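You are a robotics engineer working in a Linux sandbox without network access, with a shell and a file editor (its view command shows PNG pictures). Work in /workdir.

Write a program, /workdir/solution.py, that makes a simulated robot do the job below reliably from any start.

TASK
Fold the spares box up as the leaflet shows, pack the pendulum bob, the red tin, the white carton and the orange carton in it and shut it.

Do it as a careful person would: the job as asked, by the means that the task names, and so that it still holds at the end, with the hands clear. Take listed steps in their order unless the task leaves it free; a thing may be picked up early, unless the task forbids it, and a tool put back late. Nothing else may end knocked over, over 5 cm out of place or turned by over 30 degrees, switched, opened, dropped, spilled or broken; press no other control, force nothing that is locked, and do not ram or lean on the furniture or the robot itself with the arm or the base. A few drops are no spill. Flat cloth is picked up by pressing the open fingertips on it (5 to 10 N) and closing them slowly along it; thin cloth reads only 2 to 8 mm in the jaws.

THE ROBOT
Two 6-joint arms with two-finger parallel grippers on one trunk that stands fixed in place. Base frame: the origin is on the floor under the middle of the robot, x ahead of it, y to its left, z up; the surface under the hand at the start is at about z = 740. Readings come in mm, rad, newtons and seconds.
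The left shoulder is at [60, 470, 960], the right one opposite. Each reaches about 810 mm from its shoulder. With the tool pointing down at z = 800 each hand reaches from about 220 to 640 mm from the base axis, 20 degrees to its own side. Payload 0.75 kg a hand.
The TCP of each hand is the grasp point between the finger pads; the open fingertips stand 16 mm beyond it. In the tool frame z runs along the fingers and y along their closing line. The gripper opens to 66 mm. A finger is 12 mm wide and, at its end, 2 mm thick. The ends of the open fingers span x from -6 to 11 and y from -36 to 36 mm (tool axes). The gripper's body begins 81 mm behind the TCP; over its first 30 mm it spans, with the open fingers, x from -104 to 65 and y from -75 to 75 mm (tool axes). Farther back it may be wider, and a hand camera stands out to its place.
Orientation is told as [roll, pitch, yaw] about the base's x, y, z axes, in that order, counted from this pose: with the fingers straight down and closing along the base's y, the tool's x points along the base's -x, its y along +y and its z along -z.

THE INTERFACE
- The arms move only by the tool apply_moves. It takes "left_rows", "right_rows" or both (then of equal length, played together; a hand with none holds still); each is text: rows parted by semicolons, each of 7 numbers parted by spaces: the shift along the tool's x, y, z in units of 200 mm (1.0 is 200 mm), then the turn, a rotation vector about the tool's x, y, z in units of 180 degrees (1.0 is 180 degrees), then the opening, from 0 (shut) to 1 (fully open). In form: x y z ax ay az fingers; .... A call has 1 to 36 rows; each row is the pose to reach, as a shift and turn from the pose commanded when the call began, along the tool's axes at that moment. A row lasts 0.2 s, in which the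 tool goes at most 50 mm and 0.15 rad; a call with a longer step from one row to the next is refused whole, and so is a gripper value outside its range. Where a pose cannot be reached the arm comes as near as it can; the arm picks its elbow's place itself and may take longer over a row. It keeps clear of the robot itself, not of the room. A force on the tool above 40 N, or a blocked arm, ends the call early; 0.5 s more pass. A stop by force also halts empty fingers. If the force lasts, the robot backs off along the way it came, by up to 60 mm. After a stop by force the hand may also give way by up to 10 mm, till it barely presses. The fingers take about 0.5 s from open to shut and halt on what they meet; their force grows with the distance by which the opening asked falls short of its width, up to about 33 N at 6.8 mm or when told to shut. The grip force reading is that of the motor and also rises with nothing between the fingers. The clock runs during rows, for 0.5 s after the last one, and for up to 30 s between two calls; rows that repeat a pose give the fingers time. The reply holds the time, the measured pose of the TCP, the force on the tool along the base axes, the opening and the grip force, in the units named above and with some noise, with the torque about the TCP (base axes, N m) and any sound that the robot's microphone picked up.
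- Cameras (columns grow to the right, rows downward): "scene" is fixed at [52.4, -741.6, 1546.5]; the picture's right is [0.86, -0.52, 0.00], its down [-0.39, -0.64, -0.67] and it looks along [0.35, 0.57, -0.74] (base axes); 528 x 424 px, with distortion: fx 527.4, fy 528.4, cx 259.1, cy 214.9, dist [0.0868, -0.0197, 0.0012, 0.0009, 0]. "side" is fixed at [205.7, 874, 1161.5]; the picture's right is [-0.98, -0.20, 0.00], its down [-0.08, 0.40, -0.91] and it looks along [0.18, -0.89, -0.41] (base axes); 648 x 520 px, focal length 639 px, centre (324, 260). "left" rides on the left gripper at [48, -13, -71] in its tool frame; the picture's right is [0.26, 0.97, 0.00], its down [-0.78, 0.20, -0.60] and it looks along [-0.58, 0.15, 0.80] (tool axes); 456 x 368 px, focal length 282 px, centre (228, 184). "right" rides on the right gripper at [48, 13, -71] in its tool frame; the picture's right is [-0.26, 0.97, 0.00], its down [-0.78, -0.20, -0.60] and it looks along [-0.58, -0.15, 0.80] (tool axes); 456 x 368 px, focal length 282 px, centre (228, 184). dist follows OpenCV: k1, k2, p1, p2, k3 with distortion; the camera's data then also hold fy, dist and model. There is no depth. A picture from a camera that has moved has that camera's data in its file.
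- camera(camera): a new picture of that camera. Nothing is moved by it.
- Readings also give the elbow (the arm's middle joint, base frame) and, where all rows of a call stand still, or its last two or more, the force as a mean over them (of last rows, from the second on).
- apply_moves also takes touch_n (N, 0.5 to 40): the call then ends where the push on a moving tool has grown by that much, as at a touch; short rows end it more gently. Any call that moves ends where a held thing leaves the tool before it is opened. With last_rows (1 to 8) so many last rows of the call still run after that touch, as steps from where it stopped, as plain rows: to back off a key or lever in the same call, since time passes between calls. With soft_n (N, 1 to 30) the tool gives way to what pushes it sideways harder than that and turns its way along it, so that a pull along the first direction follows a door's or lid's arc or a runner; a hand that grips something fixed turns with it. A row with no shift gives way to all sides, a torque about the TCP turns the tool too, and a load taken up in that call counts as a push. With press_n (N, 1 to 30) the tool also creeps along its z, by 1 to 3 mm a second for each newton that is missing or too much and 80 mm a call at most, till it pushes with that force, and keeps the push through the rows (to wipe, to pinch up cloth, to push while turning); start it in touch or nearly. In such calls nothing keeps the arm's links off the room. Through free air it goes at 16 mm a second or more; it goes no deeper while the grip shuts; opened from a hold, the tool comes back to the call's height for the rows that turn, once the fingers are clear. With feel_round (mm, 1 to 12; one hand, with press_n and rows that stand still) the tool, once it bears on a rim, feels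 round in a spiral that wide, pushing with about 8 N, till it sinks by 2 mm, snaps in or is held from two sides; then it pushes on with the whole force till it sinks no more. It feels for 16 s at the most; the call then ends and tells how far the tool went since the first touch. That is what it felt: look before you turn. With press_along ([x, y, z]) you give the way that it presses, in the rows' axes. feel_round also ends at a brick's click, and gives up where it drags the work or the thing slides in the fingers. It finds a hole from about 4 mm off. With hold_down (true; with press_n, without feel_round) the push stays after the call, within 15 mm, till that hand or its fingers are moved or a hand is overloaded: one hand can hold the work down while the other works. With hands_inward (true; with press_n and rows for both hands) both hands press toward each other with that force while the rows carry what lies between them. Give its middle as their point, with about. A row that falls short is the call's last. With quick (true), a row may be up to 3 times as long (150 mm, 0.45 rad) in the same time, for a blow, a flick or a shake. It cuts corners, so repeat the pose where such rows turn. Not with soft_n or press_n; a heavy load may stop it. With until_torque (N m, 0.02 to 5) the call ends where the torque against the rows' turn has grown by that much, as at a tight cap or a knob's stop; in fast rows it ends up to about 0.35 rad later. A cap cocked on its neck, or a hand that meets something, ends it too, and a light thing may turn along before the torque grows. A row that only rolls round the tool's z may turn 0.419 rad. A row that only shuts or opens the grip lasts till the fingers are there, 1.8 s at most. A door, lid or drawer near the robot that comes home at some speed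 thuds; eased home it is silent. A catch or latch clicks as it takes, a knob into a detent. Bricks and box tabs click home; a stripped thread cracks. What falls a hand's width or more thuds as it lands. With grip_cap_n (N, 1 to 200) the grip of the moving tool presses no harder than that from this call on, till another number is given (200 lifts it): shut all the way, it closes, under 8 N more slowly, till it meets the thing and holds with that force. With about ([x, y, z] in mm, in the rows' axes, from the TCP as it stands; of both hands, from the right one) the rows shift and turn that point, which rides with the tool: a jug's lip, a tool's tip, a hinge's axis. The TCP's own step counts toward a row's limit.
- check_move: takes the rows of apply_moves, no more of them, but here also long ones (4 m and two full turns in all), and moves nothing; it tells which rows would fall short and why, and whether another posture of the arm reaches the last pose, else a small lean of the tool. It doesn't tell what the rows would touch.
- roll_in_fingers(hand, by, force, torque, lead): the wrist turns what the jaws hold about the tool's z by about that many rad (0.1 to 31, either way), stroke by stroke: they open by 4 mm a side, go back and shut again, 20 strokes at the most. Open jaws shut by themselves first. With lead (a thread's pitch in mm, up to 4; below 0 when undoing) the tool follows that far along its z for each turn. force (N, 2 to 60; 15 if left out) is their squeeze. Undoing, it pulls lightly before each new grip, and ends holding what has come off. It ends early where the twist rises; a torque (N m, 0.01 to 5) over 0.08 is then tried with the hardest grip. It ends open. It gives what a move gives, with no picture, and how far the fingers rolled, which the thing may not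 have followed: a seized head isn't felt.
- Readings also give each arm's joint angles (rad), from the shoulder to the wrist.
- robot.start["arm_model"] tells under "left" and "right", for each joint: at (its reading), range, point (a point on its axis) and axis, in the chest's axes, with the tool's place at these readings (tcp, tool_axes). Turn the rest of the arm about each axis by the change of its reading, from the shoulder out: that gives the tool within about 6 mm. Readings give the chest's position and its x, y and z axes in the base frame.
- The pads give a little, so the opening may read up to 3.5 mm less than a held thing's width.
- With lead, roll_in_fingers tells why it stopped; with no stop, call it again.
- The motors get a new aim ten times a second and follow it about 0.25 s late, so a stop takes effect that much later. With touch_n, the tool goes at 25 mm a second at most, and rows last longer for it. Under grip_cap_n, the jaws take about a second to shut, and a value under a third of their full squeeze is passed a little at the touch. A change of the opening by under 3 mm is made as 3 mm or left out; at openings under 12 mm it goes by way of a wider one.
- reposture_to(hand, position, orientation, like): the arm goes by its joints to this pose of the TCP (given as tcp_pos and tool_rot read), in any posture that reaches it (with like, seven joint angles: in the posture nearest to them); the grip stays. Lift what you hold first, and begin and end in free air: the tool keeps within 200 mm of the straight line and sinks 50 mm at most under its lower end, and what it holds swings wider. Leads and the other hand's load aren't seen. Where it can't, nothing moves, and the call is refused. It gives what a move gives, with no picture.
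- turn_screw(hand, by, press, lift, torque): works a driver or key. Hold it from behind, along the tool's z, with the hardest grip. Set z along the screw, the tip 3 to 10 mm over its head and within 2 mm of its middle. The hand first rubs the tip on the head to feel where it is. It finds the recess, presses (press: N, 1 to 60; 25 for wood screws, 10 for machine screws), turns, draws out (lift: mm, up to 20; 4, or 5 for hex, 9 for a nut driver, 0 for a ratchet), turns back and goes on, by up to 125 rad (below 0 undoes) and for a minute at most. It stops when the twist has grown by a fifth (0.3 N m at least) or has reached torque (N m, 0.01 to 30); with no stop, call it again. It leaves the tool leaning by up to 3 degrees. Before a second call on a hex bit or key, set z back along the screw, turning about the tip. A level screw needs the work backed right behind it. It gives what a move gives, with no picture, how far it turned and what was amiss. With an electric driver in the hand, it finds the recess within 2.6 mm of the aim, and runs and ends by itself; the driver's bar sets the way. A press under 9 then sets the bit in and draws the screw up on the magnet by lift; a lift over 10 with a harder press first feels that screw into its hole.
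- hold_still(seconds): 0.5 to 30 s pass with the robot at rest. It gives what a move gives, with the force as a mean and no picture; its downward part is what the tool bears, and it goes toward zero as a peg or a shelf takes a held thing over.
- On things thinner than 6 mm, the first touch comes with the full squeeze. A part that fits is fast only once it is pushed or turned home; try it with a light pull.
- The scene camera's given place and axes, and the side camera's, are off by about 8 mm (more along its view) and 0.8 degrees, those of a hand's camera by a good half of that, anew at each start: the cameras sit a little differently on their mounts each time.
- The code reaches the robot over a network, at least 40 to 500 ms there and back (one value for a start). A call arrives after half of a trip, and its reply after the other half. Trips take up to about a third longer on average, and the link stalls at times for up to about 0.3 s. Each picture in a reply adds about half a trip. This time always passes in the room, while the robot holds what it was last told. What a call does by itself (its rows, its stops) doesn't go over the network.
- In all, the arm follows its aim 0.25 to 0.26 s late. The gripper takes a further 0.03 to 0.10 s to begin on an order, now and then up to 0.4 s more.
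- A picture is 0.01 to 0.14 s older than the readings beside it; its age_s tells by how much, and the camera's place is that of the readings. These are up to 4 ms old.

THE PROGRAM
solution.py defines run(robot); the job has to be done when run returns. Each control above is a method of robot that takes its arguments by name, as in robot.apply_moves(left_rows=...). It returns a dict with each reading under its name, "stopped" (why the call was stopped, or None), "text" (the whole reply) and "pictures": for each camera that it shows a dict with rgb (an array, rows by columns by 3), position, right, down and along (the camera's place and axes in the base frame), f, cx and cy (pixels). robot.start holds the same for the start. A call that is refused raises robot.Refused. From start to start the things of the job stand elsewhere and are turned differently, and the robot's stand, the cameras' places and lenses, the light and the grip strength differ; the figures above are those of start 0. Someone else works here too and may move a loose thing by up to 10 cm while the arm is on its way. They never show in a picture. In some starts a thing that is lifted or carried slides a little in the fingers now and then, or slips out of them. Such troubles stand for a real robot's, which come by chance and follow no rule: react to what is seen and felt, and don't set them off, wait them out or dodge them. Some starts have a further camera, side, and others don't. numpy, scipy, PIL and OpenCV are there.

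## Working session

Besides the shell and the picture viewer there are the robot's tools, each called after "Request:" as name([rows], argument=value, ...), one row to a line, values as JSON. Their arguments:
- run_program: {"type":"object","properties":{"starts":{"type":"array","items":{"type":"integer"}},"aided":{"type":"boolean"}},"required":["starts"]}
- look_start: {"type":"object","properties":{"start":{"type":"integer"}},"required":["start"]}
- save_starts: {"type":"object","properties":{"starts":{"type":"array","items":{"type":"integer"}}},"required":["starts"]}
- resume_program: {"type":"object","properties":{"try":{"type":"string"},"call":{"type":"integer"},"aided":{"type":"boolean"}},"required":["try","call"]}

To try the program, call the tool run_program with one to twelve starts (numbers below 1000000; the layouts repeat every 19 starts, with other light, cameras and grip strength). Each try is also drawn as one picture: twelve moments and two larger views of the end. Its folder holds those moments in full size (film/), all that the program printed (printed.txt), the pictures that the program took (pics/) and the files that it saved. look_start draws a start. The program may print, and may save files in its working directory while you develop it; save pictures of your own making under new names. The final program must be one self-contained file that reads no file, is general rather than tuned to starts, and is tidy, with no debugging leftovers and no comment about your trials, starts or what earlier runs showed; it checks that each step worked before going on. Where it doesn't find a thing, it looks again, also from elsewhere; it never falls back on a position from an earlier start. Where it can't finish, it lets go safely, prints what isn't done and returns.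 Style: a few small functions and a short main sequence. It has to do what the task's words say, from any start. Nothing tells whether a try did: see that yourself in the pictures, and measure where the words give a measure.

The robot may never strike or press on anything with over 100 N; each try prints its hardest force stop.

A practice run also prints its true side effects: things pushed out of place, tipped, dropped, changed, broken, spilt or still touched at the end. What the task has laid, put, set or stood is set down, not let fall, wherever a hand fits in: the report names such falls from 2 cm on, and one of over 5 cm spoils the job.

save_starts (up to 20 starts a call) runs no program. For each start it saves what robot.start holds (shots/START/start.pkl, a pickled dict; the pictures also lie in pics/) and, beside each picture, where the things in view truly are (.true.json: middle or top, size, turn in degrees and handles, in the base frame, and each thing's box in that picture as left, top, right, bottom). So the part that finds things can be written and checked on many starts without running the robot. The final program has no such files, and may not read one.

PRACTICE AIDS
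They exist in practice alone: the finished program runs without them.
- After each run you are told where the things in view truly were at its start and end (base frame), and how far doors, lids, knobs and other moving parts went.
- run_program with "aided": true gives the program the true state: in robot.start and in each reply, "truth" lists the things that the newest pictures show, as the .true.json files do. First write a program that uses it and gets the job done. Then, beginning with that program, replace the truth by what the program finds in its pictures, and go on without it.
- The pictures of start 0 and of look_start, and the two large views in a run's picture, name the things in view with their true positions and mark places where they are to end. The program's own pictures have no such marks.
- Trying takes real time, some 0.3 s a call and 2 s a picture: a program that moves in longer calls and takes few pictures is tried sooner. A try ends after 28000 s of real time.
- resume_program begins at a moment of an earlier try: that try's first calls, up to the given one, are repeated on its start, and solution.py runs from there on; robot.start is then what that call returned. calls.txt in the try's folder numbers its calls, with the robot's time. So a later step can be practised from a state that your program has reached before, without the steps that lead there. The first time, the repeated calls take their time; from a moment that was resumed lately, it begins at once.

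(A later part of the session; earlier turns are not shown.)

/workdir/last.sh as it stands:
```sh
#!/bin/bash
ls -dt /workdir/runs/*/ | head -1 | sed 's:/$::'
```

```bash
cd /workdir; cat work.py
```

```text
from look import *
from itertools import product

LIFTS = {"inner wall": (0, 142.3, 47.2), "left side": (86.5, -30, 49.5), "right side": (-86.5, -30, 49.5), "left lid wing": (82, -235, 42),
         "right lid wing": (-82, -235, 42), "lid flap": (0, -299.7, 41.3)}
WIDEST = GAP + 1.6
note = lambda *a, **k: None


def lean(toward, degrees):
    """The way that fingers point when they lean by so much from straight down, their tips toward a direction."""
    return unit(toward) * np.sin(degrees * DEG) - Z * np.cos(degrees * DEG)


def cos_sin(degrees):
    return np.cos(degrees * DEG), np.sin(degrees * DEG)


class Straddle:
    """A hand astride a crease: the heel finger pins the flat card inside it, the other one works the panel outside."""

    def __init__(self, arm, box, name):
        *place, self.length = LIFTS[name]
        out = np.cross(Z, PANELS[name].axis)
        self.arm, self.name, self.out = arm, name, box.along(*out)
        self.H = box.T @ frame((*place, 0), np.column_stack([out, np.cross(Z, out), Z]))
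        twists = {}
        for self.heel in (1, -1):
            postures = [arm.posture(self.spot(10, tilt, 60).T) for tilt in (-4, 25)]
            twists[self.heel] = max(9 if q is None else abs(q[5]) for q in postures)
        self.heel = min(twists, key=twists.get)

    def axes(self, tilt):
        return aimed(-self.heel * self.out, lean(self.out, tilt))

    def spot(self, inside, tilt, width, squeeze=0, height=CARD, press=0, pull=0):
        push = -Z * press * np.interp(tilt, (20, 45), (1, 0.7)) - self.out * pull
        spot = hand(put(self.H, (-inside, 0, height)), self.axes(tilt), max(width - 1.6, 0) / GAP, self.heel, push)
        return spot._replace(grip=max(spot.grip - squeeze / GAP, 0))

    def edge(self, inside, angle):
        """How far the panel's edge is from the heel, and at what tilt."""
        c, s = cos_sin(angle)
        x, z = inside + self.length * c + 1.5 * s, self.length * s - 1.5 * c - 1.5
        return np.hypot(x, z), np.arctan2(z, x) / DEG

    def set_down(self, inside, tilt, width):
        self.arm.travel(self.spot(inside, tilt, width, height=75))
        return self.arm.move(*[self.spot(inside, tilt, width, 0, *down) for down in ((12, 0), (CARD, 0), (CARD, 14))], step=14)

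    def let_go(self, inside, tilt):
        width, grip = self.arm.read("grip_width") + 1.6, self.arm.grip
        up = self.spot(inside + 4, tilt, WIDEST, height=9)
        self.arm.move(self.spot(inside, tilt, width)._replace(grip=grip), self.spot(inside, tilt, width, height=6)._replace(grip=grip),
                      up, up, step=8)
        note(self, "open")
        self.arm.move(up._replace(T=frame(Z * 55) @ up.T @ frame(-Z * 25)), free=True)


def pinch_up(fingers, angles=(5, 11, 18, 26, 35, 45), pull=2, last=7):
    """Pinch a flat panel between its edge and the heel, and roll the hand over the heel."""
    arm, length = fingers.arm, fingers.length
    first = min(WIDEST - length - 4, 16)
    fingers.set_down(first, -4, first + length + 4)
    note(fingers, "press")
    arm.move(*[fingers.spot(first + (last - first) * t, -4 + 1.5 * t, length + (first + 4) * (1 - t) + last * t, 4 * t, press=18, pull=pull * t)
               for t in np.linspace(0.2, 1, 5)])
    note(fingers, "pinch")
    for angle in angles:
        tighter = arm.read("grasp_force") < 11.5 and arm.read("grip_width") + 1.6 > length + 1
        width, tilt = fingers.edge(last, angle)
        arm.move(fingers.spot(last, tilt, width, press=18, pull=pull)._replace(grip=arm.grip - tighter * 3.1 / GAP))
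        note(fingers, angle)
        if arm.read("grasp_force") < 2:
            break
    fingers.let_go(last, tilt)


def bend_on(fingers, angle, goal):
    """Bend on a panel that already stands up: the fingers carry its edge till it is steep enough to slide, and then shut on it."""
    arm, length = fingers.arm, fingers.length
    inside = min(WIDEST - 6 - length * np.cos(angle * DEG), length + 7)
    inside = inside if inside > length + 3 else min(inside, length - 10)
    fingers.set_down(inside, -2, min(WIDEST, inside + length * np.cos(angle * DEG) + 12))
    note(fingers, "press")
    overlap, way, tilt = length * np.sin(angle * DEG) - 1, [], -2
    for bend in np.arange(angle, goal + 1, 5):
        (reach, rise), (c, s) = fingers.edge(inside, bend), cos_sin(bend)
        sliding = bend - tilt > 35
        if sliding:
            lever = np.interp(bend, (50, 110), (0, 24))
            tilt = min(45, max(tilt if bend < 110 else 0, np.arctan2(lever * s - 1.5 * c - 1.5, inside + lever * c + 1.5 * s) / DEG))
        else:
            tilt = rise - np.arcsin(min(overlap / reach, 1)) / DEG
        width = reach * np.cos((rise - tilt) * DEG)
        if tilt > 47 or width < 1:
            break
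        if bend > 90 + tilt:
            width = (inside * s + 1.5 + 1.5 * c) / np.sin((bend - tilt) * DEG) if bend < 165 else inside + 24 * c
        way.append(fingers.spot(inside, tilt, width, 1 if sliding else 4, press=17, pull=3))
    arm.move(way[0], way[0], step=1.5)
    note(fingers, "pinch")
    for k in range(1, len(way), 7):
        arm.move(*way[k:k + 7], spin=7.5)
        note(fingers, k)
    fingers.let_go(inside, min(tilt, 45))


class Pin:
    """A hand that pins the base with its fingertips, leaning back out of the other one's way."""

    def __init__(self, arm, box, place, back, slant, press=16):
        back = box.along(*back, 0)
        R = aimed(np.cross(Z, back), lean(-back, slant))
        self.arm, self.at, self.press = arm, box.at(*place, 0), press
        self.R = min((R, R @ turn(Z, 180)), key=lambda axes: -axes[2, 0])
        self.height = CARD + 5 * np.sin(slant * DEG)
        arm.travel(self.lifted(95))
        arm.move(self.lifted(10), self.lifted(0), self.against(np.zeros(3)), step=20)

    def lifted(self, height):
        return hand(self.at + Z * (self.height + height), self.R, 0.3)

    def against(self, force):
        """The Spot that takes most of a force which the other hand puts on the blank."""
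        return hand(self.at + Z * self.height, self.R, 0.3, 0, -0.7 * force * (1, 1, 0) - Z * self.press)

    def bear(self, arm, way, **options):
        """Let the other arm work along a way, and push back meanwhile."""
        return arm.rig.move({arm: way, self.arm: [self.against(spot.load[:3]) for spot in way]}, **options)

    def leave(self):
        self.arm.move(self.lifted(0), self.lifted(15), self.lifted(110), step=20, free=True)


def sweep(fingers, pin, angle, goal, hold=0):
    """Push a raised panel over with the outer finger while the other hand holds the blank."""
    arm, length = fingers.arm, fingers.length

    def spot(bend, clear=0, lift=0, push=1):
        c, s = cos_sin(bend)
        lever = np.interp(bend, (angle, 100), (length, length - 12))
        x, z = (length if bend < 90 else lever) * c + 1.5 * s, max(length * s - 13, 2) if bend < 90 else lever * s + 1.5 - 1.5 * c
        force = push * fingers.H[:3, :3] @ vec(-6.5 * (s if bend > 90 else 1), 0, 6.5 * min(c, 0))
        return hand(put(fingers.H, (x + clear, 0, z + lift)), fingers.axes(0), 0.5, -fingers.heel, force)
    arm.travel(spot(angle, 7, 80, 0))
    arm.move(spot(angle, 7, 0, 0), spot(angle, 0, 0, 0), step=14)
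    way = [spot(bend) for bend in np.linspace(angle, goal, 21)]
    for k in range(0, 21, 7):
        pin.bear(arm, way[k:k + 7])
        note(fingers, k)
    for _ in range(hold):
        arm.rig.robot.hold_still(seconds=30)
        note(fingers, "held")
    pin.bear(arm, [spot(bend, push=0) for bend in np.linspace(goal, 60, 8)])
    arm.move(spot(60, 5, 60, 0), free=True)


def swing(arm, pin, box, name, point, goal, back):
    """Swing a standing panel round with the shut fingers, which bear on a point of its upper edge."""
    start = box.angles[name]

    def spot(bend, clear=0, lift=0, push=0):
        T = Box(box.T, {**box.angles, name: bend}).frames()[name]
        top = put(T, (*point, 1.5 - 10 - clear))
        return hand(top + R[:, 2] * 18 + Z * lift, R, 0, 0, T[:3, 2] * push)
    for R in leanings(arm, put(box.frames()[name], (*point, 0))):
        way = [spot(bend, push=1.5) for bend in np.linspace(start, goal, int(goal - start) // 7 + 3)]
        if arm.reaches(spot(start, 16, 60), spot(start, 16), *way[::3], way[-1], spot(back, 0, 70)):
            break
    arm.travel(spot(start, 12, 60))
    arm.move(spot(start, 12), spot(start), step=20)
    pin.bear(arm, way)
    note(name, "bent")
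    pin.bear(arm, [spot(bend) for bend in np.linspace(goal, back, 5)])
    arm.move(spot(back, 2, 30), spot(back, 2, 70), free=True)


def fold_ear(arm, pin, box, name):
    """Take an ear loosely between the fingers and twist it round, far enough for it to spring back square."""
    u, v = np.sign(PANELS[name].outline[0])
    hinge = box.at(88 * u, 83.3 * v, 24)

    def spot(bend, width, lift=0):
        c, s = cos_sin(bend)
        R = aimed(sign * box.along(u * c, v * s, 0), lean((hinge - arm.points[1]) * (1, 1, 0), slant))
        return hand(hinge + box.along(-42 * u * s, 42 * v * c, lift), R, width / GAP)
    start = box.angles[name]
    for slant, sign in product(range(0, 30, 5), (1, -1)):
        way = [spot(bend, 8) for bend in np.linspace(start, 160, 24)]
        if arm.reaches(spot(start, 26, 65), *way):
            break
    arm.travel(spot(start, 26, 65))
    arm.move(spot(start, 26), spot(start, 8), spot(start, 8), step=14)
    for k in (0, 8, 16):
        pin.bear(arm, way[k:k + 8], spin=7.5)
        note(name, f"bent {slant}")
    pin.bear(arm, [spot(bend, 8) for bend in np.linspace(150, 82, 11)] + [spot(82, 24)] * 2, spin=7.5)
    arm.move(spot(82, 24, 65), free=True)


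def true_side(arm, pin, box, name):
    swing(arm, pin, box, name, (np.sign(PANELS[name].crease[0]) * 134, 45), 94, 78)


def leanings(arm, point):
    """Turns of the tool that lean ever more, to reach ever farther toward a point."""
    out = (point - arm.points[1]) * (1, 1, 0)
    return [aimed(turn(Z, yaw) @ out, lean(toward, slant))
            for slant in range(0, 46, 9) for toward in (out, -X) for yaw in (90, 120, 60, 150, 30, 180, 0)]


class Front:
    """A hand at the front wall, its fingers closing across it."""

    def __init__(self, arm, box, trial=((88, 85), 1, 36, 28, 15)):
        self.arm, self.box, twists = arm, box, {}
        for self.outer in (1, -1):
            q = arm.posture(self.spot(*trial).T)
            twists[self.outer] = 9 if q is None else abs(q[5])
        self.outer = min(twists, key=twists.get)

    def spot(self, place, finger, width, slant, aside, push=(0, 0)):
        v = self.box.along(0, 1, 0)
        R = aimed(self.outer * v, turn(v, -aside) @ lean(-v, slant))
        return hand(self.box.at(0, *place), R, max(width - 1.6, 0) / GAP, finger * self.outer, self.box.along(0, *push))


def raise_front(arm, pin, box):
    """Scoop the front up by its raised edge and stand it up."""
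    spot = Front(arm, box).spot

    def rising(bend, push=1):
        c, s = cos_sin(bend)
        push *= np.interp(bend, (15, 40, 90), (6, 4, 3))
        overlap = np.interp(bend, (5, 45), (8, 17))
        return spot((86.5 + 102 * c - overlap * np.interp(bend, (60, 90), (0.5, -0.1)), max(102 * s - overlap, 1)), 1, 36, 28, bend / 6, (-push, 0))
    arm.travel(spot((195, 70), 1, 36, 28, 0))
    arm.move(spot((195, 10), 1, 36, 28, 0), spot((195, 1), 1, 36, 28, 0), spot((195, 1), 1, 36, 28, 0, (0, -1)), step=14)
    pin.bear(arm, [spot((185, 1), 1, 36, 28, 0, (-2, -1)), rising(5)], step=4)
    note("front", "push")
    pin.bear(arm, [rising(bend) for bend in (5, 5.5, 6, 7, 8, 9, 10.5, 12, *range(14, 97, 2))])
    note("front", "up")
    pin.bear(arm, [rising(bend, 0) for bend in range(90, 45, -8)])
    arm.move(spot((160, 125), 1, 36, 28, 8), free=True)


def roll_front(arm, pin, box):
    """Stand the front wall up with the outer finger, roll the inner wall over the ears with the inner one and squeeze it home."""
    front = Front(arm, box)
    spot = front.spot

    def rolling(bend, ahead=0):
        c, s = cos_sin(bend)
        v, z = vec(80, 53) + 36 * vec(-s, c) + 1.5 * vec(c, s)
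        slant = np.interp(bend, (90, 130), (30, 0))
        return spot((v, z - ahead), -1, (88 - v) / cos_sin(slant)[0], slant, 15, (0, -6 * s))
    corner = 86.5 + 49 * cos_sin(box.angles["front wall"])[0]
    arm.travel(spot((corner + 16, 125), -1, 52, 35, 15))
    arm.move(spot((corner + 16, 66), -1, 52, 35, 15), step=14)
    for way in ((corner, 67), (90, 68)), ((75, 66), (62, 63)), ((46, 60), (46, 60)):
        pin.bear(arm, [spot(place, -1, 52, 35, 15, (-3, -1)) for place in way], step=4)
        note("front", way[-1])
    bend, ahead = 90, 0
    for _ in range(14):
        height = put(inv(box.T), tip_of(arm.pose, arm.read("grip_width") / GAP, -front.outer))[2]
        reached = 90 + np.arcsin(np.clip((54 - height) / 36, 0, 1)) / DEG
        if height < 24:
            break
        ahead = np.clip(ahead + (3 if reached < bend - 4 else -1), 0, 14)
        bend = reached + 12
        pin.bear(arm, [rolling(bend, ahead)], step=5, spin=3)
        note("roll", f"{reached:.0f} {ahead}")
    way = [spot((88, 20), 1, width, 0, 15, (0, -3)) for width in np.linspace(arm.grip * GAP, 0, 8)]
    for k in range(0, 8, 2):
        arm.move(*way[k:k + 2])
        note("roll", "squeeze")


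def crease_top(arm, box):
    """Clamp the inner wall and the wall's top flat, and bend them over the front wall's end."""
    front = Front(arm, box, ((130, 25), -1, 5, -40, 0))

    def spot(bend, inside, width, tilt, lift=0, press=0):
        c, s = cos_sin(bend)
        place = vec(86.5, 1.5 + lift) + (49 - inside) * vec(c, s) + 1.5 * vec(-s, c)
        return front.spot(place, -1, width, -tilt, 0, (0, -press))
    start = box.angles["front wall"]
    arm.travel(spot(start, 10, 62, 5, 75))
    arm.move(spot(start, 10, 62, 5, 8), spot(start, 10, 62, 5), step=14)
    note("top", "down")
    arm.move(*[spot(start - 5 * t, 10 - 3 * t, 62 - 50 * t, 5, 0, 2) for t in np.linspace(0, 1, 10)])
    note("top", "narrow")
    low = min(start - 10, 25)
    arm.move(*[spot(start - 5 + (low - start + 5) * t, 7 - 5 * t, 12 - 3 * t, 5 + 10 * t, 0, 4) for t in np.linspace(0, 1, 5)])
    note("top", "low")
    arm.move(*[spot(low, 1.5, 4.6, 15, 0, 4)._replace(grip=0)] * 4)
    note("top", "clamp")
    for tilt in (25, 35, 45):
        arm.move(spot(low, 1.5, 4.6, tilt, 0, 5)._replace(grip=0), spin=3)
        note("top", tilt)
    arm.rig.robot.hold_still(seconds=20)
    note("top", "held")
    arm.move(spot(low + 5, 1.5, 4.6, 15)._replace(grip=0), spot(low + 5, 8, 30, 10, 5), spin=3)
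    note("top", "open")
    arm.move(spot(low + 5, 8, 30, 10, 90), free=True)
```

```bash
cd /workdir; cat sight.py look.py aid.py solution.py
```

```text
from core import *
from scipy.optimize import least_squares

CARD = 3.0
MAT, NEUTRAL, BROWN = -0.5, 0.0, 0.39
SIDE = [(86.5, -83.3), (136, -83.3), (136, 83.3), (86.5, 83.3)]
EAR = [(88.5, 83.3), (134.3, 83.3), (134.3, 122), (124.5, 142), (88.5, 142)]
WING = [(82, -293), (124, -278), (124, -190), (116, -172), (107, -159), (95, -148.5), (82, -143)]


def mirrored(outline, u=-1, v=1):
    return [(a * u, b * v) for a, b in outline]


def whole(half):
    return half + mirrored(half)[::-1]


Panel = namedtuple("Panel", "parent crease axis outline")
PANELS = {
    "base": Panel(None, (0, 0), X, whole([(86.5, -86.5), (86.5, 86.5)])),
    "left side": Panel("base", (86.5, 0), -Y, SIDE),
    "right side": Panel("base", (-86.5, 0), Y, mirrored(SIDE)),
    "left front ear": Panel("left side", (0, 83.3), X, EAR),
    "right front ear": Panel("right side", (0, 83.3), X, mirrored(EAR)),
    "left back ear": Panel("left side", (0, -83.3), -X, mirrored(EAR, 1, -0.995)),
    "right back ear": Panel("right side", (0, -83.3), -X, mirrored(EAR, -1, -0.995)),
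    "front wall": Panel("base", (0, 86.5), X, whole([(86, 86.5), (86, 135.5)])),
    "wall top": Panel("front wall", (0, 135.5), X, whole([(83.5, 135.5), (83.5, 142.3)])),
    "inner wall": Panel("wall top", (0, 142.3), X, whole([(83.5, 142.3), (80.5, 189.5), (64, 189.5), (62, 193), (33, 193), (31, 189.5)])),
    "back wall": Panel("base", (0, -86.5), -X, whole([(85, -135.7), (85, -86.5)])),
    "lid": Panel("back wall", (0, -135.7), -X, whole([(82.5, -299.7), (82.5, -135.7)])),
    "left lid wing": Panel("lid", (82, 0), -Y, WING),
    "right lid wing": Panel("lid", (-82, 0), Y, mirrored(WING)),
    "lid flap": Panel("lid", (0, -299.7), -X, whole([(66, -341), (78, -299.7)])),
}
CREASES = list(PANELS)[1:]


class Box:
    """The spares box: where its base lies, and how many degrees each crease is folded."""

    def __init__(self, T, angles=()):
        self.T, self.angles = T, {**dict.fromkeys(CREASES, 0.0), **dict(angles)}

    def frames(self):
        found = {"base": self.T}
        for name in CREASES:
            panel = PANELS[name]
            found[name] = found[panel.parent] @ about(vec(*panel.crease, CARD / 2), turn(panel.axis, self.angles[name]))
        return found

    def at(self, *point):
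        return put(self.T, point)

    def along(self, *direction):
        return self.T[:3, :3] @ vec(*direction)


def rim(outline, step=4):
    """Points round an outline, and the way it runs at each."""
    corners = np.array([(*corner, 0) for corner in outline], float)
    points, ways = [], []
    for a, b in zip(corners, np.roll(corners, -1, 0)):
        count = int(np.linalg.norm(b - a) / step) + 1
        points += [a + (b - a) * t for t in (np.arange(count) + 0.5) / count]
        ways += [unit(b - a)] * count
    return np.array(points), np.array(ways)


RIMS = {name: rim(panel.outline) for name, panel in PANELS.items()}


def cast_of(rgb):
    """The gains that take a camera's colour cast out, judged by the blue mat."""
    logs = np.log(cv2.GaussianBlur(rgb.astype(np.float32), (0, 0), 1.5) + 4)
    red, green = logs[..., 0] - logs[..., 2], logs[..., 1] - logs[..., 2]
    blue = (red < -0.08) & (green < 0) & (rgb.max(2) > 60)
    blue &= abs(red - np.median(red[blue])) < 0.12
    return np.exp(vec(MAT - np.median(red[blue]), 0.7 * MAT - np.median(green[blue]), 0)).astype(np.float32)


class View:
    """A picture, and the place it was taken from."""

    def __init__(self, picture, gains, arm=None):
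        self.picture, self.arm, self.q = picture, arm, arm.q if arm else None
        self.T = arm.eye(self.q) if arm else camera_frame(picture)
        self.rgb = cv2.GaussianBlur(picture["rgb"].astype(np.float32), (0, 0), 0.7) * gains
        self.warmth = np.log((self.rgb[..., 0] + 4) / (self.rgb[..., 2] + 4)) * (self.rgb.max(2) > 25)

    def project(self, points):
        """Pixels of points; not a number for those far out of view."""
        local = put(inv(self.T), points)
        x, y = np.moveaxis(local[..., :2] / np.where(local[..., 2:] > 15, local[..., 2:], np.nan), -1, 0)
        k1, k2, p1, p2, k3 = self.picture.get("dist", np.zeros(5))
        r = np.where(x * x + y * y < (1.5 if k1 else 30), x * x + y * y, np.nan)
        bulge = 1 + r * (k1 + r * (k2 + r * k3))
        x, y = x * bulge + 2 * p1 * x * y + p2 * (r + 2 * x * x), y * bulge + 2 * p2 * x * y + p1 * (r + 2 * y * y)
        c = self.picture
        return np.stack([x * c["f"] + c["cx"], y * c.get("fy", c["f"]) + c["cy"]], -1)


def sample(image, pixels):
    at = np.nan_to_num(pixels - 0.5, nan=-9).astype(np.float32)
    return cv2.remap(image, at[..., 0], at[..., 1], cv2.INTER_LINEAR, borderValue=(np.nan,) * 3)


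def grid(low, high, step, z):
    x, y = np.meshgrid(np.arange(low[0], high[0], step), np.arange(low[1], high[1], step))
    return np.stack([x, y, np.full_like(x, z)], -1).astype(float)


def search_box(views, angles=(), step=4.0):
    """Lay the outline of what is still flat over the pictures of the table at every turn; give the best place and its score."""
    table = grid((-150, -1050), (1000, 550), step, TABLE + CARD)
    warmth = [np.nan_to_num(sample(view.warmth, view.project(table))) for view in views]
    seen = sum((abs(w - BROWN) < 0.17).astype(np.float32) - (w < MAT / 2) for w in warmth)
    best, half = (-np.inf, None), int(370 / step)
    for yaw in np.arange(-75, 76, 3):
        shape = np.zeros((2 * half + 1,) * 2, np.uint8)
        for panel in PANELS.values():
            cv2.fillPoly(shape, [np.int32(np.round(np.array(panel.outline) @ turn(Z, yaw)[:2, :2].T / step + half))], 1)
        shape = 2.0 * shape - cv2.dilate(shape, np.ones((13, 13)))
        _, score, _, (column, row) = cv2.minMaxLoc(cv2.filter2D(seen, -1, shape.astype(np.float32), borderType=cv2.BORDER_CONSTANT))
        best = max(best, (score * step**2, frame(table[row, column] - CARD * Z, turn(Z, yaw))), key=lambda pair: pair[0])
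    return Box(best[1], angles), best[0]


def silhouette(view, box):
    """Points of the box that should stand out against the background: their panels, places and outward ways in the picture."""
    covered, found = np.zeros(view.warmth.shape, np.float32), []
    for name, T in box.frames().items():
        points, ways = RIMS[name]
        lower = 1.8 if T[2, 2] > 0.99 else 0.5
        faces = put(T, [points + lower * Z, points + CARD * Z])
        pixels = view.project(faces)
        run = view.project(faces[0] + ways @ T[:3, :3].T) - pixels[0]
        length = np.linalg.norm(run, axis=1)
        good = np.isfinite(pixels.sum((0, 2)) + length)
        if good.any():
            cv2.fillConvexPoly(covered, cv2.convexHull(np.int32((pixels[:, good].reshape(-1, 2) - 0.5) * 8)), 1, shift=3)
        good &= length > 0.25
        for sign in (1, -1):
            out = sign * run[good, ::-1] * (1, -1) / length[good, None]
            upper = ((pixels[1] - pixels[0])[good] * out).sum(1) > 0
            found.append((np.full(len(out), name), np.where(upper[:, None], faces[1, good], faces[0, good]), out))
    names, points, out = map(np.concatenate, zip(*found))
    if not len(names):
        return names, points, out
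    free = (sample(covered, view.project(points)[:, None] + vec(2, 4, 6)[:, None] * out[:, None]) < 0.5).all(1)
    return names[free], points[free], out[free]


def edge_offsets(view, pixels, out, reach):
    """How far out from each pixel the card gives way to the mat; not a number where it doesn't."""
    steps = np.arange(-reach - 3, reach + 3.1, 0.5)
    line = pixels[:, None] + steps[:, None] * out[:, None]
    warmth, excess = np.nan_to_num(sample(view.warmth, line)), sample(view.rgb[..., 0] - view.rgb[..., 2], line)
    crossing = (warmth[:, :-12] > 0.15) & (warmth[:, 12:] < -0.2)
    score = crossing * (warmth[:, 5:-7] - warmth[:, 7:-5]) * np.exp(-0.5 * (steps[6:-6] / reach) ** 2)
    first = score.argmax(1)
    window = np.take_along_axis(excess, first[:, None] + np.arange(13), 1)
    card, mat = window[:, 1:3].mean(1, keepdims=True), window[:, -3:-1].mean(1, keepdims=True)
    offsets = steps[first + 2] - 0.25 + 0.5 * np.clip((window[:, 2:11] - mat) / (card - mat + 1e-6), 0, 1).sum(1)
    return np.where(score.max(1) > 0.04, offsets, np.nan)


def edge_equations(view, box, reach):
    """The measured offsets of the silhouette, and how they depend on the box's pose and creases."""
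    names, points, out = silhouette(view, box)
    if not len(names):
        return np.zeros((0, 6 + len(CREASES))), np.zeros(0), names
    pixels, frames = view.project(points), box.frames()
    slope = np.stack([((view.project(points + 0.1 * axis) - pixels) * out).sum(1) * 10 for axis in np.eye(3)], 1)
    local = slope @ box.T[:3, :3]
    J = np.hstack([local, np.cross(put(inv(box.T), points), local), np.zeros((len(points), len(CREASES)))])
    for name in set(names):
        mine = names == name
        while name != "base":
            panel, T = PANELS[name], frames[name]
            lever = points[mine] - put(T, (*panel.crease, CARD / 2))
            J[mine, 6 + CREASES.index(name)] = (np.cross(T[:3, :3] @ panel.axis, lever) * slope[mine]).sum(1)
            name = panel.parent
    return np.nan_to_num(J), edge_offsets(view, pixels, out, reach), names


Fit = namedtuple("Fit", "box spread matched")
FREE = vec(40, 40, 40, 0.1, 0.1, 0.1)
ON_TABLE = vec(15, 15, 0.7, 0.003, 0.003, 0.08)


def fit_box(views, box, doubt=ON_TABLE, loose=(), reaches=(20, 14, 9, 6, 4, 3)):
    """Fit the box to its outline in the views; loose names the creases in doubt, with degrees."""
    prior = np.r_[doubt, [dict(loose).get(name, 0.01) * DEG for name in CREASES]] ** -2.0
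    x, fitted = np.zeros(len(prior)), box
    for reach in reaches:
        J, offsets, names = map(np.concatenate, zip(*[edge_equations(view, fitted, reach) for view in views]))
        r, step, blur = np.nan_to_num(offsets), np.zeros(len(x)), max(0.6, reach / 5)
        for widen in (4, 2, 1, 1, 1):
            weight = np.isfinite(offsets) / (1 + ((r - J @ step) / (blur * widen)) ** 2) / (3 * blur) ** 2
            H = J.T @ (J * weight[:, None]) + np.diag(prior)
            step = np.linalg.solve(H, J.T @ (weight * r) - prior * x)
        x += step
        fitted = Box(box.T @ twist(x), {name: box.angles[name] + x[6 + k] / DEG for k, name in enumerate(CREASES)})
    return Fit(fitted, np.linalg.inv(H), Counter(names[abs(offsets - J @ step) < 1.2]))


ARM_DOUBT = np.r_[vec(2, 0.5, 0.5, 3, 3, 3) * DEG, 8, 8, 4, vec(0.4, 0.4) * DEG, 4, 4, 4, vec(0.4, 0.4, 0.4) * DEG]


def calibrate(sightings):
    """Find each arm's errors from sightings of the flat blank, in groups between which it has been moved; give its last place."""
    arms = list(dict.fromkeys(view.arm for group in sightings for view, _ in group))
    floor = np.diag(vec(0.6, 0.6, 0.6, 0.002, 0.002, 0.002) ** 2)
    terms = [(k, view, inv(fit.box.T) @ view.T, np.linalg.cholesky(np.linalg.inv(fit.spread[:6, :6] + floor)).T)
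             for k, group in enumerate(sightings) for view, fit in group]
    starts = [level(group[-1][1].box.T) for group in sightings]

    def unpack(x):
        errors, shifts = np.split(x, [17 * len(arms)])
        places = [T @ twist([100 * a, 100 * b, 0, 0, 0, c]) for T, (a, b, c) in zip(starts, shifts.reshape(-1, 3))]
        return dict(zip(arms, errors.reshape(-1, 17) * ARM_DOUBT)), places

    def misses(x):
        errors, places = unpack(x)
        return np.concatenate([x] + [weight @ untwist(seen @ inv(view.arm.eye(view.q, errors[view.arm])) @ places[k])
                                     for k, view, seen, weight in terms])

    x = np.r_[np.concatenate([arm.errors / ARM_DOUBT for arm in arms]), np.zeros(3 * len(starts))]
    best = least_squares(misses, x, loss="soft_l1", f_scale=2, max_nfev=20)
    errors, places = unpack(best.x)
    for arm in arms:
        arm.errors = errors[arm]
    return Box(places[-1]), np.sqrt(np.mean(best.fun[len(x):].reshape(-1, 6) ** 2, 1))


def level(T):
    """The same place, laid flat on the table."""
    return frame((*T[:2, 3], TABLE), turn(Z, np.arctan2(T[1, 0], T[0, 0]) / DEG))
from sight import *

REST = {"left": vec(340, 260, 930), "right": vec(340, -400, 930)}
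SURVEY = [(-70, 10, -20), (-60, -10, 25), (-25, 30, 0), (-10, -15, -30), (10, -15, 30), (25, 30, 0), (60, -10, -25), (70, 10, 20)]


class Eyes:
    """The cameras, each with its colour cast taken out."""

    def __init__(self, rig):
        self.rig = rig
        self.gains = {name: cast_of(picture["rgb"]) for name, picture in rig.robot.start["pictures"].items()}

    def view(self, name):
        arm = getattr(self.rig, name, None)
        return View(self.rig.robot.camera(camera=name)["pictures"][name], self.gains[name], arm)

    def look(self, arm, target, R, distance=310):
        """A view of target with the tool turned to R, from as near to that distance as the arm can get."""
        wish = target - R @ (arm.mount[:3, 2] * distance + arm.mount[:3, 3])
        wish = np.clip(wish, (280, -999, TABLE + 130), (470, 999, 999))
        for retreat in np.arange(0, 0.8, 0.08):
            spot = Spot(frame(wish + retreat * (REST[arm.side] - wish), R), arm.grip)
            if arm.reaches(spot):
                arm.travel(spot)
                return self.view(arm.side)
        return None


def bearing(arm, point):
    return np.arctan2(*(point - arm.points[1])[1::-1]) / DEG


def survey(eyes, arm, box):
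    """Sightings of the flat blank from many turns of the wrist."""
    target, found = box.at(0, 20 if arm.side == "left" else -40, 0), []
    for yaw, pitch, roll in SURVEY:
        R = turn(Z, bearing(arm, target) + yaw) @ turn(Y, pitch) @ turn(X, roll) @ aimed(Y)
        view = eyes.look(arm, target, R)
        if view:
            fit = fit_box([view], search_box([view])[0], FREE)
            print(arm.side, yaw, pitch, roll, view.T[:3, 3].round(), view.q.round(1), sum(fit.matched.values()), (untwist(inv(box.T) @ fit.box.T) * vec(1, 1, 1, 57, 57, 57)).round(1))
            if sum(fit.matched.values()) > 100:
                found.append((view, fit))
    rest(arm)
    return found


def rest(arm):
    arm.travel(Spot(frame(REST[arm.side], aimed(Y)), arm.grip))
# development helpers: truth logging, saving and restoring the program's state
import sys, pickle, glob, os
from look import *
np.set_printoptions(precision=1,suppress=True,linewidth=220)
SHORT={'front wall':'F','wall top':'T','inner wall':'I','right side':'RS','left side':'LS','right front ear':'RF','left front ear':'LF','right back ear':'RB','left back ear':'LB','back wall':'B','lid':'LID','left lid wing':'LW','right lid wing':'RW','lid flap':'FL'}
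START=int(os.getcwd().split('start')[-1]) if 'start' in os.getcwd() else 14
class Spy:
    def __init__(s,robot):
        s._r=robot; s.start=robot.start; s.Refused=robot.Refused; s.T={}; s.n=0; s.fresh=set(); s.hide=(); s.note(robot.start)
    def note(s,r):
        s.fresh=set()
        for t in r.get('truth',[]) or []: s.T[t['name']]=t; s.fresh.add(t['name'])
    def __getattr__(s,k):
        f=getattr(s._r,k)
        def g(**kw):
            r=f(**kw); s.n+=1; s.note(r); return r
        return g
    def box(s):
        b=s.T['spares box']; return frame([*b['centre'][:2],740],turn(Z,b['yaw']+180))
    def angles(s): return {k:s.T['spares box '+k]['now'] for k,v in SHORT.items() if 'spares box '+k in s.T}
    def ang(s):
        if 'spares box' not in s.T: return ''
        b=s.T['spares box']
        o='box %d %d %.0f%s |'%(*b['centre'][:2],(b['yaw']+360)%360-180,' t%s z%d'%(b['tilt'],b['centre'][2]) if b['tilt'] else '')
        for k,v in SHORT.items():
            n='spares box '+k
            if n in s.T and (abs(s.T[n]['now'])>1) and v not in s.hide: o+=' %s%s%.1f'%(v,'=' if n in s.fresh else '~',s.T[n]['now'])
        return o
def lean(direction,deg):
    """pointing vector that leans deg from straight down, the tip toward direction"""
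    return -Z*np.cos(deg*DEG)+unit(direction)*np.sin(deg*DEG)
def guard(f):
    def run(robot):
        import traceback
        sys.stdout=open('log.txt','w',buffering=1)
        try: f(Spy(robot))
        except Exception: print(traceback.format_exc()[-1200:],flush=True)
    return run
class Dev:
    """state for experiments; saved at checkpoints so that resume_program can pick it up"""
    def __init__(d,s,resume=None,cal='/workdir/runs/025_start%d/cal.pkl'):
        d.s=s; d.rig=Rig(s) if not resume else None
        if resume:
            tr,n=resume; S=pickle.load(open(f'/workdir/runs/{tr}/state_{n}.pkl','rb'))
            now=s.start; s.start=S['start']; d.rig=Rig(s); d.eyes=Eyes(d.rig); d.rig.last=now if 'left_tcp_pos' in now else S['last']; s.n=n; s.T={**S['T'],**s.T}
            for a in (d.rig.left,d.rig.right):
                o=S[a.side]; a.errors=o['errors']; a.row=Row(*[o[k] for k in Row._fields])
            d.box=Box(S['box'],S['angles']); d.G=S['G']
        else:
            D=pickle.load(open(cal%START,'rb')); d.eyes=Eyes(d.rig)
            for a in (d.rig.left,d.rig.right): a.errors=D['errors'][a.side]
            d.box=Box(D['box']); d.G=D['box']@inv(D['true'])
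        d.L,d.R=d.rig.left,d.rig.right
    def save(d,tag=''):
        S=dict(start=d.s.start,last=d.rig.last,T=d.s.T,box=d.box.T,angles=d.box.angles,G=d.G)
        for a in (d.L,d.R): S[a.side]=dict(a.row._asdict(),errors=a.errors)
        pickle.dump(S,open(f'state_{d.s.n}.pkl','wb')); print('== saved',d.s.n,tag)
    def go(d,arm,*way,f=0,tag='',cam=None,**kw):
        ok=arm.move(*way,**kw); d.show(arm,way[-1],f,tag,cam); return ok
    def show(d,arm,want,f=0,tag='',cam=None):
        s=d.s; r=d.rig.last
        for c in (cam or '').split(): s.camera(camera=c)
        Bi=inv(d.box.T); t=put(Bi,tip_of(arm.pose,arm.read('grip_width')/66,f))
        extra=' '.join(str(r[k]) for k in r if 'sound' in k or 'heard' in k)
        dr=Bi[:3,:3]@rotvec(arm.pose[:3,:3]@want.T[:3,:3].T)/DEG; dp=Bi[:3,:3]@(arm.pose[:3,3]-want.T[:3,3])
        print('%3d %s %-6s'%(s.n,arm.side[0],tag),t,'dp',dp,'dr',dr,'F',(Bi[:3,:3]@vec(*arm.read('wrist_force'))).round().astype(int),'g',arm.read('grip_width'),arm.read('grasp_force'),(r['stopped'] or '')[:70],extra,s.ang(),flush=True)
    def track(d,arm=None,target=(0,-20,0),yaws=(-35,35),pitch=20,quiet=False):
        """vision for the pose, truth for the creases"""
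        arm=arm or d.R; T=d.G@d.s.box(); t=put(T,target)
        V=[d.eyes.look(arm,t,turn(Z,bearing(arm,t)+y)@turn(Y,pitch)@aimed(Y),330) for y in yaws]
        T=d.G@d.s.box(); A=d.s.angles()
        fit=fit_box([v for v in V if v],Box(T,A),loose={k:3 for k in A if abs(A[k])>1},reaches=(8,5,3))
        d.box=Box(level(fit.box.T),A)
        if not quiet: print('%3d track'%d.s.n,untwist(inv(T)@fit.box.T)*vec(1,1,1,57,57,57),sum(fit.matched.values()),{SHORT[k]:round(float(fit.box.angles[k]-A[k]),1) for k in A if abs(A[k])>1},d.s.ang())
        return V
def hook(d):
    import work
    d.cam='side'; d.arm=None
    def note(f,tag,cam=True):
        s=d.s
        if isinstance(f,str):
            s.camera(camera=d.cam); r=d.rig.last; a=d.arm or d.L; print(s.n,SHORT.get(f,f),tag,*[put(inv(d.box.T),tip_of(a.pose,a.read('grip_width')/66,k)) for k in (1,-1)],*[(d.box.T[:3,:3].T@vec(*a.read('wrist_force'))).round().astype(int) for a in (d.L,d.R)],'g',a.read('grip_width'),a.read('grasp_force'),s.ang(),(r['stopped'] or '')[:60],*[r[k] for k in r if 'sound' in k or 'heard' in k]); return
        arm=f.arm
        if cam: s.camera(camera=arm.side)
        Bi=inv(f.H); A,B=[put(Bi,tip_of(arm.pose,arm.read('grip_width')/66,k)) for k in (f.heel,-f.heel)]
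        print(s.n,SHORT[f.name],tag,'A',A[[0,2]],'B',B[[0,2]],'phi %.1f'%s.angles()[f.name],'g %.1f/%.1f N %.1f'%(arm.grip*66,arm.read('grip_width'),arm.read('grasp_force')),(Bi[:3,:3]@vec(*arm.read('wrist_force'))).round().astype(int),s.ang()[4:15],(d.rig.last['stopped'] or '')[:70])
    work.note=note
def shove(d,to,arm=None,place=(0,-20),back=(0,-1)):
    import work
    arm=arm or d.R
    pin=work.Pin(arm,d.box,place,back,25); a=pin.at.copy(); way=[]; sh=vec(*to,740)-d.box.T[:3,3]; sh+=unit(sh)*6
    for t in np.linspace(0,1,int(np.linalg.norm(sh)/8)+2):
        pin.at=a+t*sh; way.append(pin.against(-6*unit(sh)))
    arm.move(*way,pin.against(np.zeros(3))); pin.leave(); d.track(arm,target=(0,0,0))
import sys; sys.path.insert(0,'/workdir')
from aid import *
from work import *
import work
@guard
def run(s):
    d=Dev(s,('065_start14',416)); R,L=d.R,d.L; hook(d); s.hide=('RF','LF','F','T','I'); n=work.note
    L.move(Spot(frame(Z*90)@L.pose,L.grip),free=True); rest(L)
    R.move(Spot(frame(Z*90)@R.pose,R.grip),free=True); d.track(target=(0,-70,0))
    pin=Pin(L,d.box,(0,20),(0,1),30); d.arm=R
    fold_ear(R,pin,d.box,'right back ear'); pin.leave(); rest(L); d.track(target=(0,-170,0)); d.save()
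    name='left lid wing'
    pinch_up(Straddle(R,d.box,name)); d.track(target=(0,-220,0)); d.save()
    bend_on(Straddle(R,d.box,name),d.box.angles[name],135); d.track(target=(0,-220,0)); d.save()
    bend_on(Straddle(R,d.box,name),d.box.angles[name],170); d.track(target=(0,-220,0)); d.save()
```

View /workdir/start0/pics/000_scene.png

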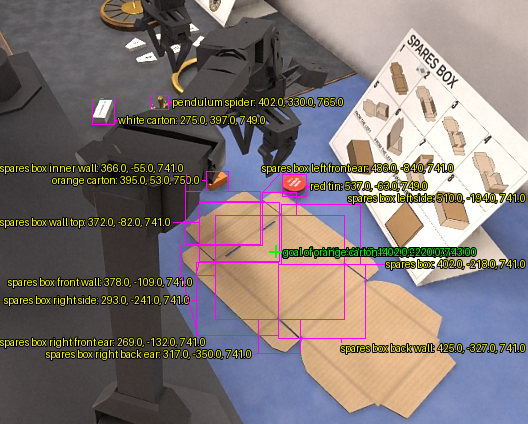

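```bash
cd /workdir; ls runs/066_start14 runs/066_start14/film | head -60; cat runs/066_start14/log.txt; cat mont.py strip.py off.py layouts.py; python3 layouts.py | head -40
```

```text
runs/066_start14:
calls.txt
film
film.png
log.txt
pics
printed.txt
solution.py
state_441.pkl
state_461.pkl
state_477.pkl
state_499.pkl

runs/066_start14/film:
00_687s.png
01_687s.png
02_724s.png
03_724s.png
04_764s.png
05_764s.png
06_807s.png
07_807s.png
08_851s.png
09_851s.png
10_863s.png
11_863s.png
423 track [-2.4 -1.8  0.4  0.  -0.1  0.8] 428 {'F': -0.4, 'T': -0.1, 'I': 0.0, 'RS': 0.1, 'LS': -1.5, 'RF': 0.1, 'LF': -0.0, 'LB': -1.1} box 388 -107 2 | RS=88.7 LS=88.7 LB=81.1
429 RB bent 0 [ -51.9 -107.7   24.8] [ -58.3 -115.3   24.8] [ 1 -3 15] [-8 -7  2] g 8.4 0.5 box 388 -106 2 | RS=88.7 LS=88.7 RB=42.6 LB=81.1 
431 RB bent 0 [-46.  -68.7  24.7] [-43.5 -78.4  24.7] [ 1 -3 14] [-7 -9  2] g 8.4 0.5 box 388 -106 2 | RS=88.7 LS=88.7 RB=97.5 LB=81.1 
433 RB bent 0 [-69.1 -45.4  23.9] [-60.3 -48.7  24.1] [-3  3 14] [13 10 -6] g 7.8 0.0 box 388 -106 2 | RS=88.6 LS=88.7 RB=146.3 LB=81.1 
441 track [-0.4 -0.9  0.   0.   0.   0.5] 331 {'F': 0.0, 'T': 0.0, 'I': 0.0, 'RS': -1.5, 'LS': -0.4, 'RF': 0.0, 'LF': 0.0, 'RB': 0.0, 'LB': -0.0} box 388 -105 2 | RS=88.6 LS~88.7 RB=77.0 LB=81.1
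== saved 441 
444 LW press A [-15.2   3.9] B [45.7  0.1] phi 0.6 g 60.4/59.4 N 0.0 [-14  -5  17] 388 -105 2  
446 LW pinch A [-5.5  2.3] B [41.7  0.4] phi 1.2 g 43.4/45.6 N 7.8 [10  2 14] 388 -105 2  
448 LW 5 A [-4.2  2.5] B [41.7  3.2] phi 5.0 g 40.3/44.3 N 13.3 [12  2 12] 388 -105 2  
450 LW 11 A [-4.5  2.5] B [40.8  7.2] phi 10.6 g 40.3/44.0 N 11.8 [13  3 10] 388 -105 2  
452 LW 18 A [-4.6  2.4] B [39.8 11.7] phi 17.2 g 40.3/43.7 N 11.3 [13  3 11] 388 -105 2  
454 LW 26 A [-3.   3.2] B [34.1 15.7] phi 2.2 g 37.2/37.5 N 0.1 [11  4 10] 387 -105 2  
456 LW open A [-9.5 11.4] B [54.3 33.6] phi 2.2 g 66.0/65.9 N 0.0 [-5 -2 -4] 383 -102 1  
461 track [ 0.3 -0.1  0.4 -0.  -0.  -0.3] 360 {'F': 0.0, 'T': 0.0, 'I': 0.0, 'RS': -1.9, 'LS': -0.6, 'RF': 0.0, 'LF': 0.0, 'RB': -0.1, 'LB': -0.0, 'LW': -1.1} box 383 -102 1 | RS~88.7 LS~88.7 RB=76.9 LB=81.1 LW=2.2
== saved 461 
464 LW press A [-19.7   2.9] B [47.7  0.6] phi 2.2 g 66.0/65.9 N 0.0 [-4 -1 13] 383 -102 1  
466 LW pinch A [-18.5   2.1] B [42.5  0.2] phi 3.0 g 56.1/59.4 N 9.5 [11  2 12] 385 -102 1  
468 LW 1 A [-17.    3.4] B [32.6 23.2] phi 7.4 g 53.0/51.8 N 0.1 [8 3 8] 383 -102 0  
470 LW 8 A [-20.8   4.4] B [15.3 37.7] phi 7.4 g 46.7/47.5 N 0.0 [ 6  2 11] 381 -102 0  
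472 LW open A [-23.5   8.8] B [24.7 56. ] phi 7.4 g 66.0/65.9 N 0.1 [ 1  0 -6] 381 -102 0  
477 track [ 0.2 -0.7  0.3 -0.  -0.  -0.3] 365 {'F': 0.0, 'T': 0.0, 'I': 0.0, 'RS': -1.0, 'LS': 0.8, 'RF': 0.0, 'LF': 0.0, 'RB': -0.0, 'LB': -0.0, 'LW': -0.7} box 381 -102 0 | RS~88.7 LS~88.7 RB=76.9 LB=81.1 LW=7.4
== saved 477 
480 LW press A [-20.4   2.3] B [47.1 -0.1] phi 7.4 g 66.0/65.9 N 0.0 [ 2  2 16] 381 -102 0  
482 LW pinch A [-18.5   2.7] B [42.2  1.2] phi 8.5 g 56.1/59.1 N 9.8 [12  3 12] 383 -101 0  
484 LW 1 A [-17.2   3.5] B [33.3 24. ] phi 11.1 g 52.2/52.9 N 0.1 [9 3 7] 381 -101 -1 
486 LW 8 A [-21.1   4.2] B [ 9.9 36.2] phi 11.1 g 43.9/42.9 N 0.0 [ 5  3 11] 379 -102 -1 
488 LW 15 A [-21.4   3.1] B [-1.6 22.1] phi 11.1 g 28.0/25.9 N 0.1 [ 5  0 10] 379 -102 -1 
490 LW 22 A [-20.2   2.7] B [-13.2   9.5] phi 11.1 g 8.6/8.1 N 0.1 [ 6  2 13] 380 -102 -1 
492 LW 29 A [-20.2   3.2] B [-11.1  12.1] phi 11.1 g 7.3/11.1 N 0.2 [ 5  0 10] 379 -102 -1 
494 LW open A [-23.7   7.8] B [24.5 55.2] phi 11.1 g 66.0/65.9 N 0.0 [-2  1 -7] 378 -102 -2 
499 track [-0.2 -0.4  0.5 -0.1 -0.   0.6] 384 {'F': 0.0, 'T': 0.0, 'I': 0.0, 'RS': -0.8, 'LS': 0.1, 'RF': 0.0, 'LF': 0.0, 'RB': -0.0, 'LB': 0.0, 'LW': -0.6} box 378 -102 -2 | RS~88.7 LS~88.7 RB=76.8 LB=81.1 LW=11.1
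== saved 499 
import sys,cv2,numpy as np
def mont(files,out,cols=3,scale=1.0,rot=False):
    ims=[]
    for f in files:
        im=cv2.imread(f)
        if rot and ('left' in f.split('/')[-1] or 'right' in f.split('/')[-1]): im=im[::-1,::-1].copy()
        ims.append((im,f))
    h,w=ims[0][0].shape[:2]; w=int(w*scale); h=int(h*scale)
    out_=[]
    for im,f in ims:
        im=cv2.resize(im,(w,h),interpolation=cv2.INTER_CUBIC if scale>=1 else cv2.INTER_AREA)
        cv2.putText(im,f.split('/')[-1][:-4],(4,14),0,0.5,(0,255,255),1); out_.append(im)
    while len(out_)%cols: out_.append(np.zeros_like(out_[0]))
    cv2.imwrite(out,np.vstack([np.hstack(out_[i:i+cols]) for i in range(0,len(out_),cols)]))
if __name__=='__main__':
    mont(sys.argv[4:],sys.argv[1],int(sys.argv[2]),float(sys.argv[3].rstrip('r')),sys.argv[3].endswith('r'))
import glob,cv2,numpy as np,sys,subprocess
D=subprocess.check_output('./last.sh').decode().strip()
cam,n=sys.argv[1],int(sys.argv[2]); box=[int(x) for x in sys.argv[3:7]] or [150,150,450,400]; cols=int(sys.argv[7]) if len(sys.argv)>7 else 4
fs=sorted(glob.glob(f'{D}/pics/*{cam}.png'),key=lambda f:int(f.split('/')[-1].split('_')[0]))[-n:]
ims=[cv2.imread(f)[box[1]:box[3],box[0]:box[2]] for f in fs]
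ims+=[ims[0]*0]*(-len(ims)%cols)
cv2.imwrite('v/a.png',np.vstack([np.hstack(ims[i:i+cols]) for i in range(0,len(ims),cols)]))
# offline helpers: a fake robot for kinematics
import pickle
from core import *
np.set_printoptions(precision=2,suppress=True,linewidth=200)
class Fake:
    def __init__(s,n): s.start=pickle.load(open(f'/workdir/shots/{n}/start.pkl','rb'))
def rig(n=14): return Rig(Fake(n))
def lean(direction,deg): return -Z*np.cos(deg*DEG)+unit(direction)*np.sin(deg*DEG)
import json,glob,cv2,numpy as np
from boxfit import PANELS
ims=[]
S=0.27
def px(p): return (int((560-p[1])*S),int((900-p[0])*S))
names=set()
for n in range(19):
    T={}
    for f in glob.glob(f'shots/{n}/pics/*.true.json'):
        for t in json.load(open(f))['things']: T[t['name']]=t
    im=np.full((int(900*S),int(1400*S),3),255,np.uint8)
    for x in (215,400,600): cv2.line(im,px((x,560)),px((x,-840)),(220,220,220),1)
    for y in (400,200,0,-200,-400,-600): cv2.line(im,px((0,y)),px((900,y)),(220,220,220),1)
    for y in (470,-470): cv2.circle(im,px((60,y)),int(600*S),(255,200,200),1)
    b=T['spares box']; th=np.radians(b['yaw']+180); R=np.array([[np.cos(th),-np.sin(th)],[np.sin(th),np.cos(th)]])
    for P in PANELS.values(): cv2.polylines(im,[np.array([px(R@p+b['centre'][:2]) for p in P[3]])],True,(40,100,160),1)
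    for k,t in T.items():
        if k.startswith('spares box') and 'leaflet' not in k or 'size' not in t or 'centre' not in t: continue
        names.add(k)
        th=np.radians(t['yaw']); R=np.array([[np.cos(th),-np.sin(th)],[np.sin(th),np.cos(th)]]); a,c=np.array(t['size'][:2])/2
        col=(0,0,255) if k in('pendulum bob','red tin','white carton','orange carton') else (0,140,0)
        cv2.polylines(im,[np.array([px(R@p+t['centre'][:2]) for p in((a,c),(-a,c),(-a,-c),(a,-c))])],True,col,1)
        cv2.putText(im,k.split()[-1][:2] if 'carton' not in k else k[:2],px(t['centre']),0,0.35,col,1)
    cv2.putText(im,str(n),(3,15),0,0.6,(0,0,0),2); cv2.rectangle(im,(0,0),im.shape[1::-1],(0,0,0),1); ims.append(im)
ims.append(ims[0]*0)
cv2.imwrite('v/a.png',np.vstack([np.hstack(ims[i:i+4]) for i in range(0,20,4)])); print(names)
{'orange carton', 'spares box leaflet', 'pendulum spider', 'red tin', 'pendulum bob', 'gilt bezel ring', 'white carton'}
```

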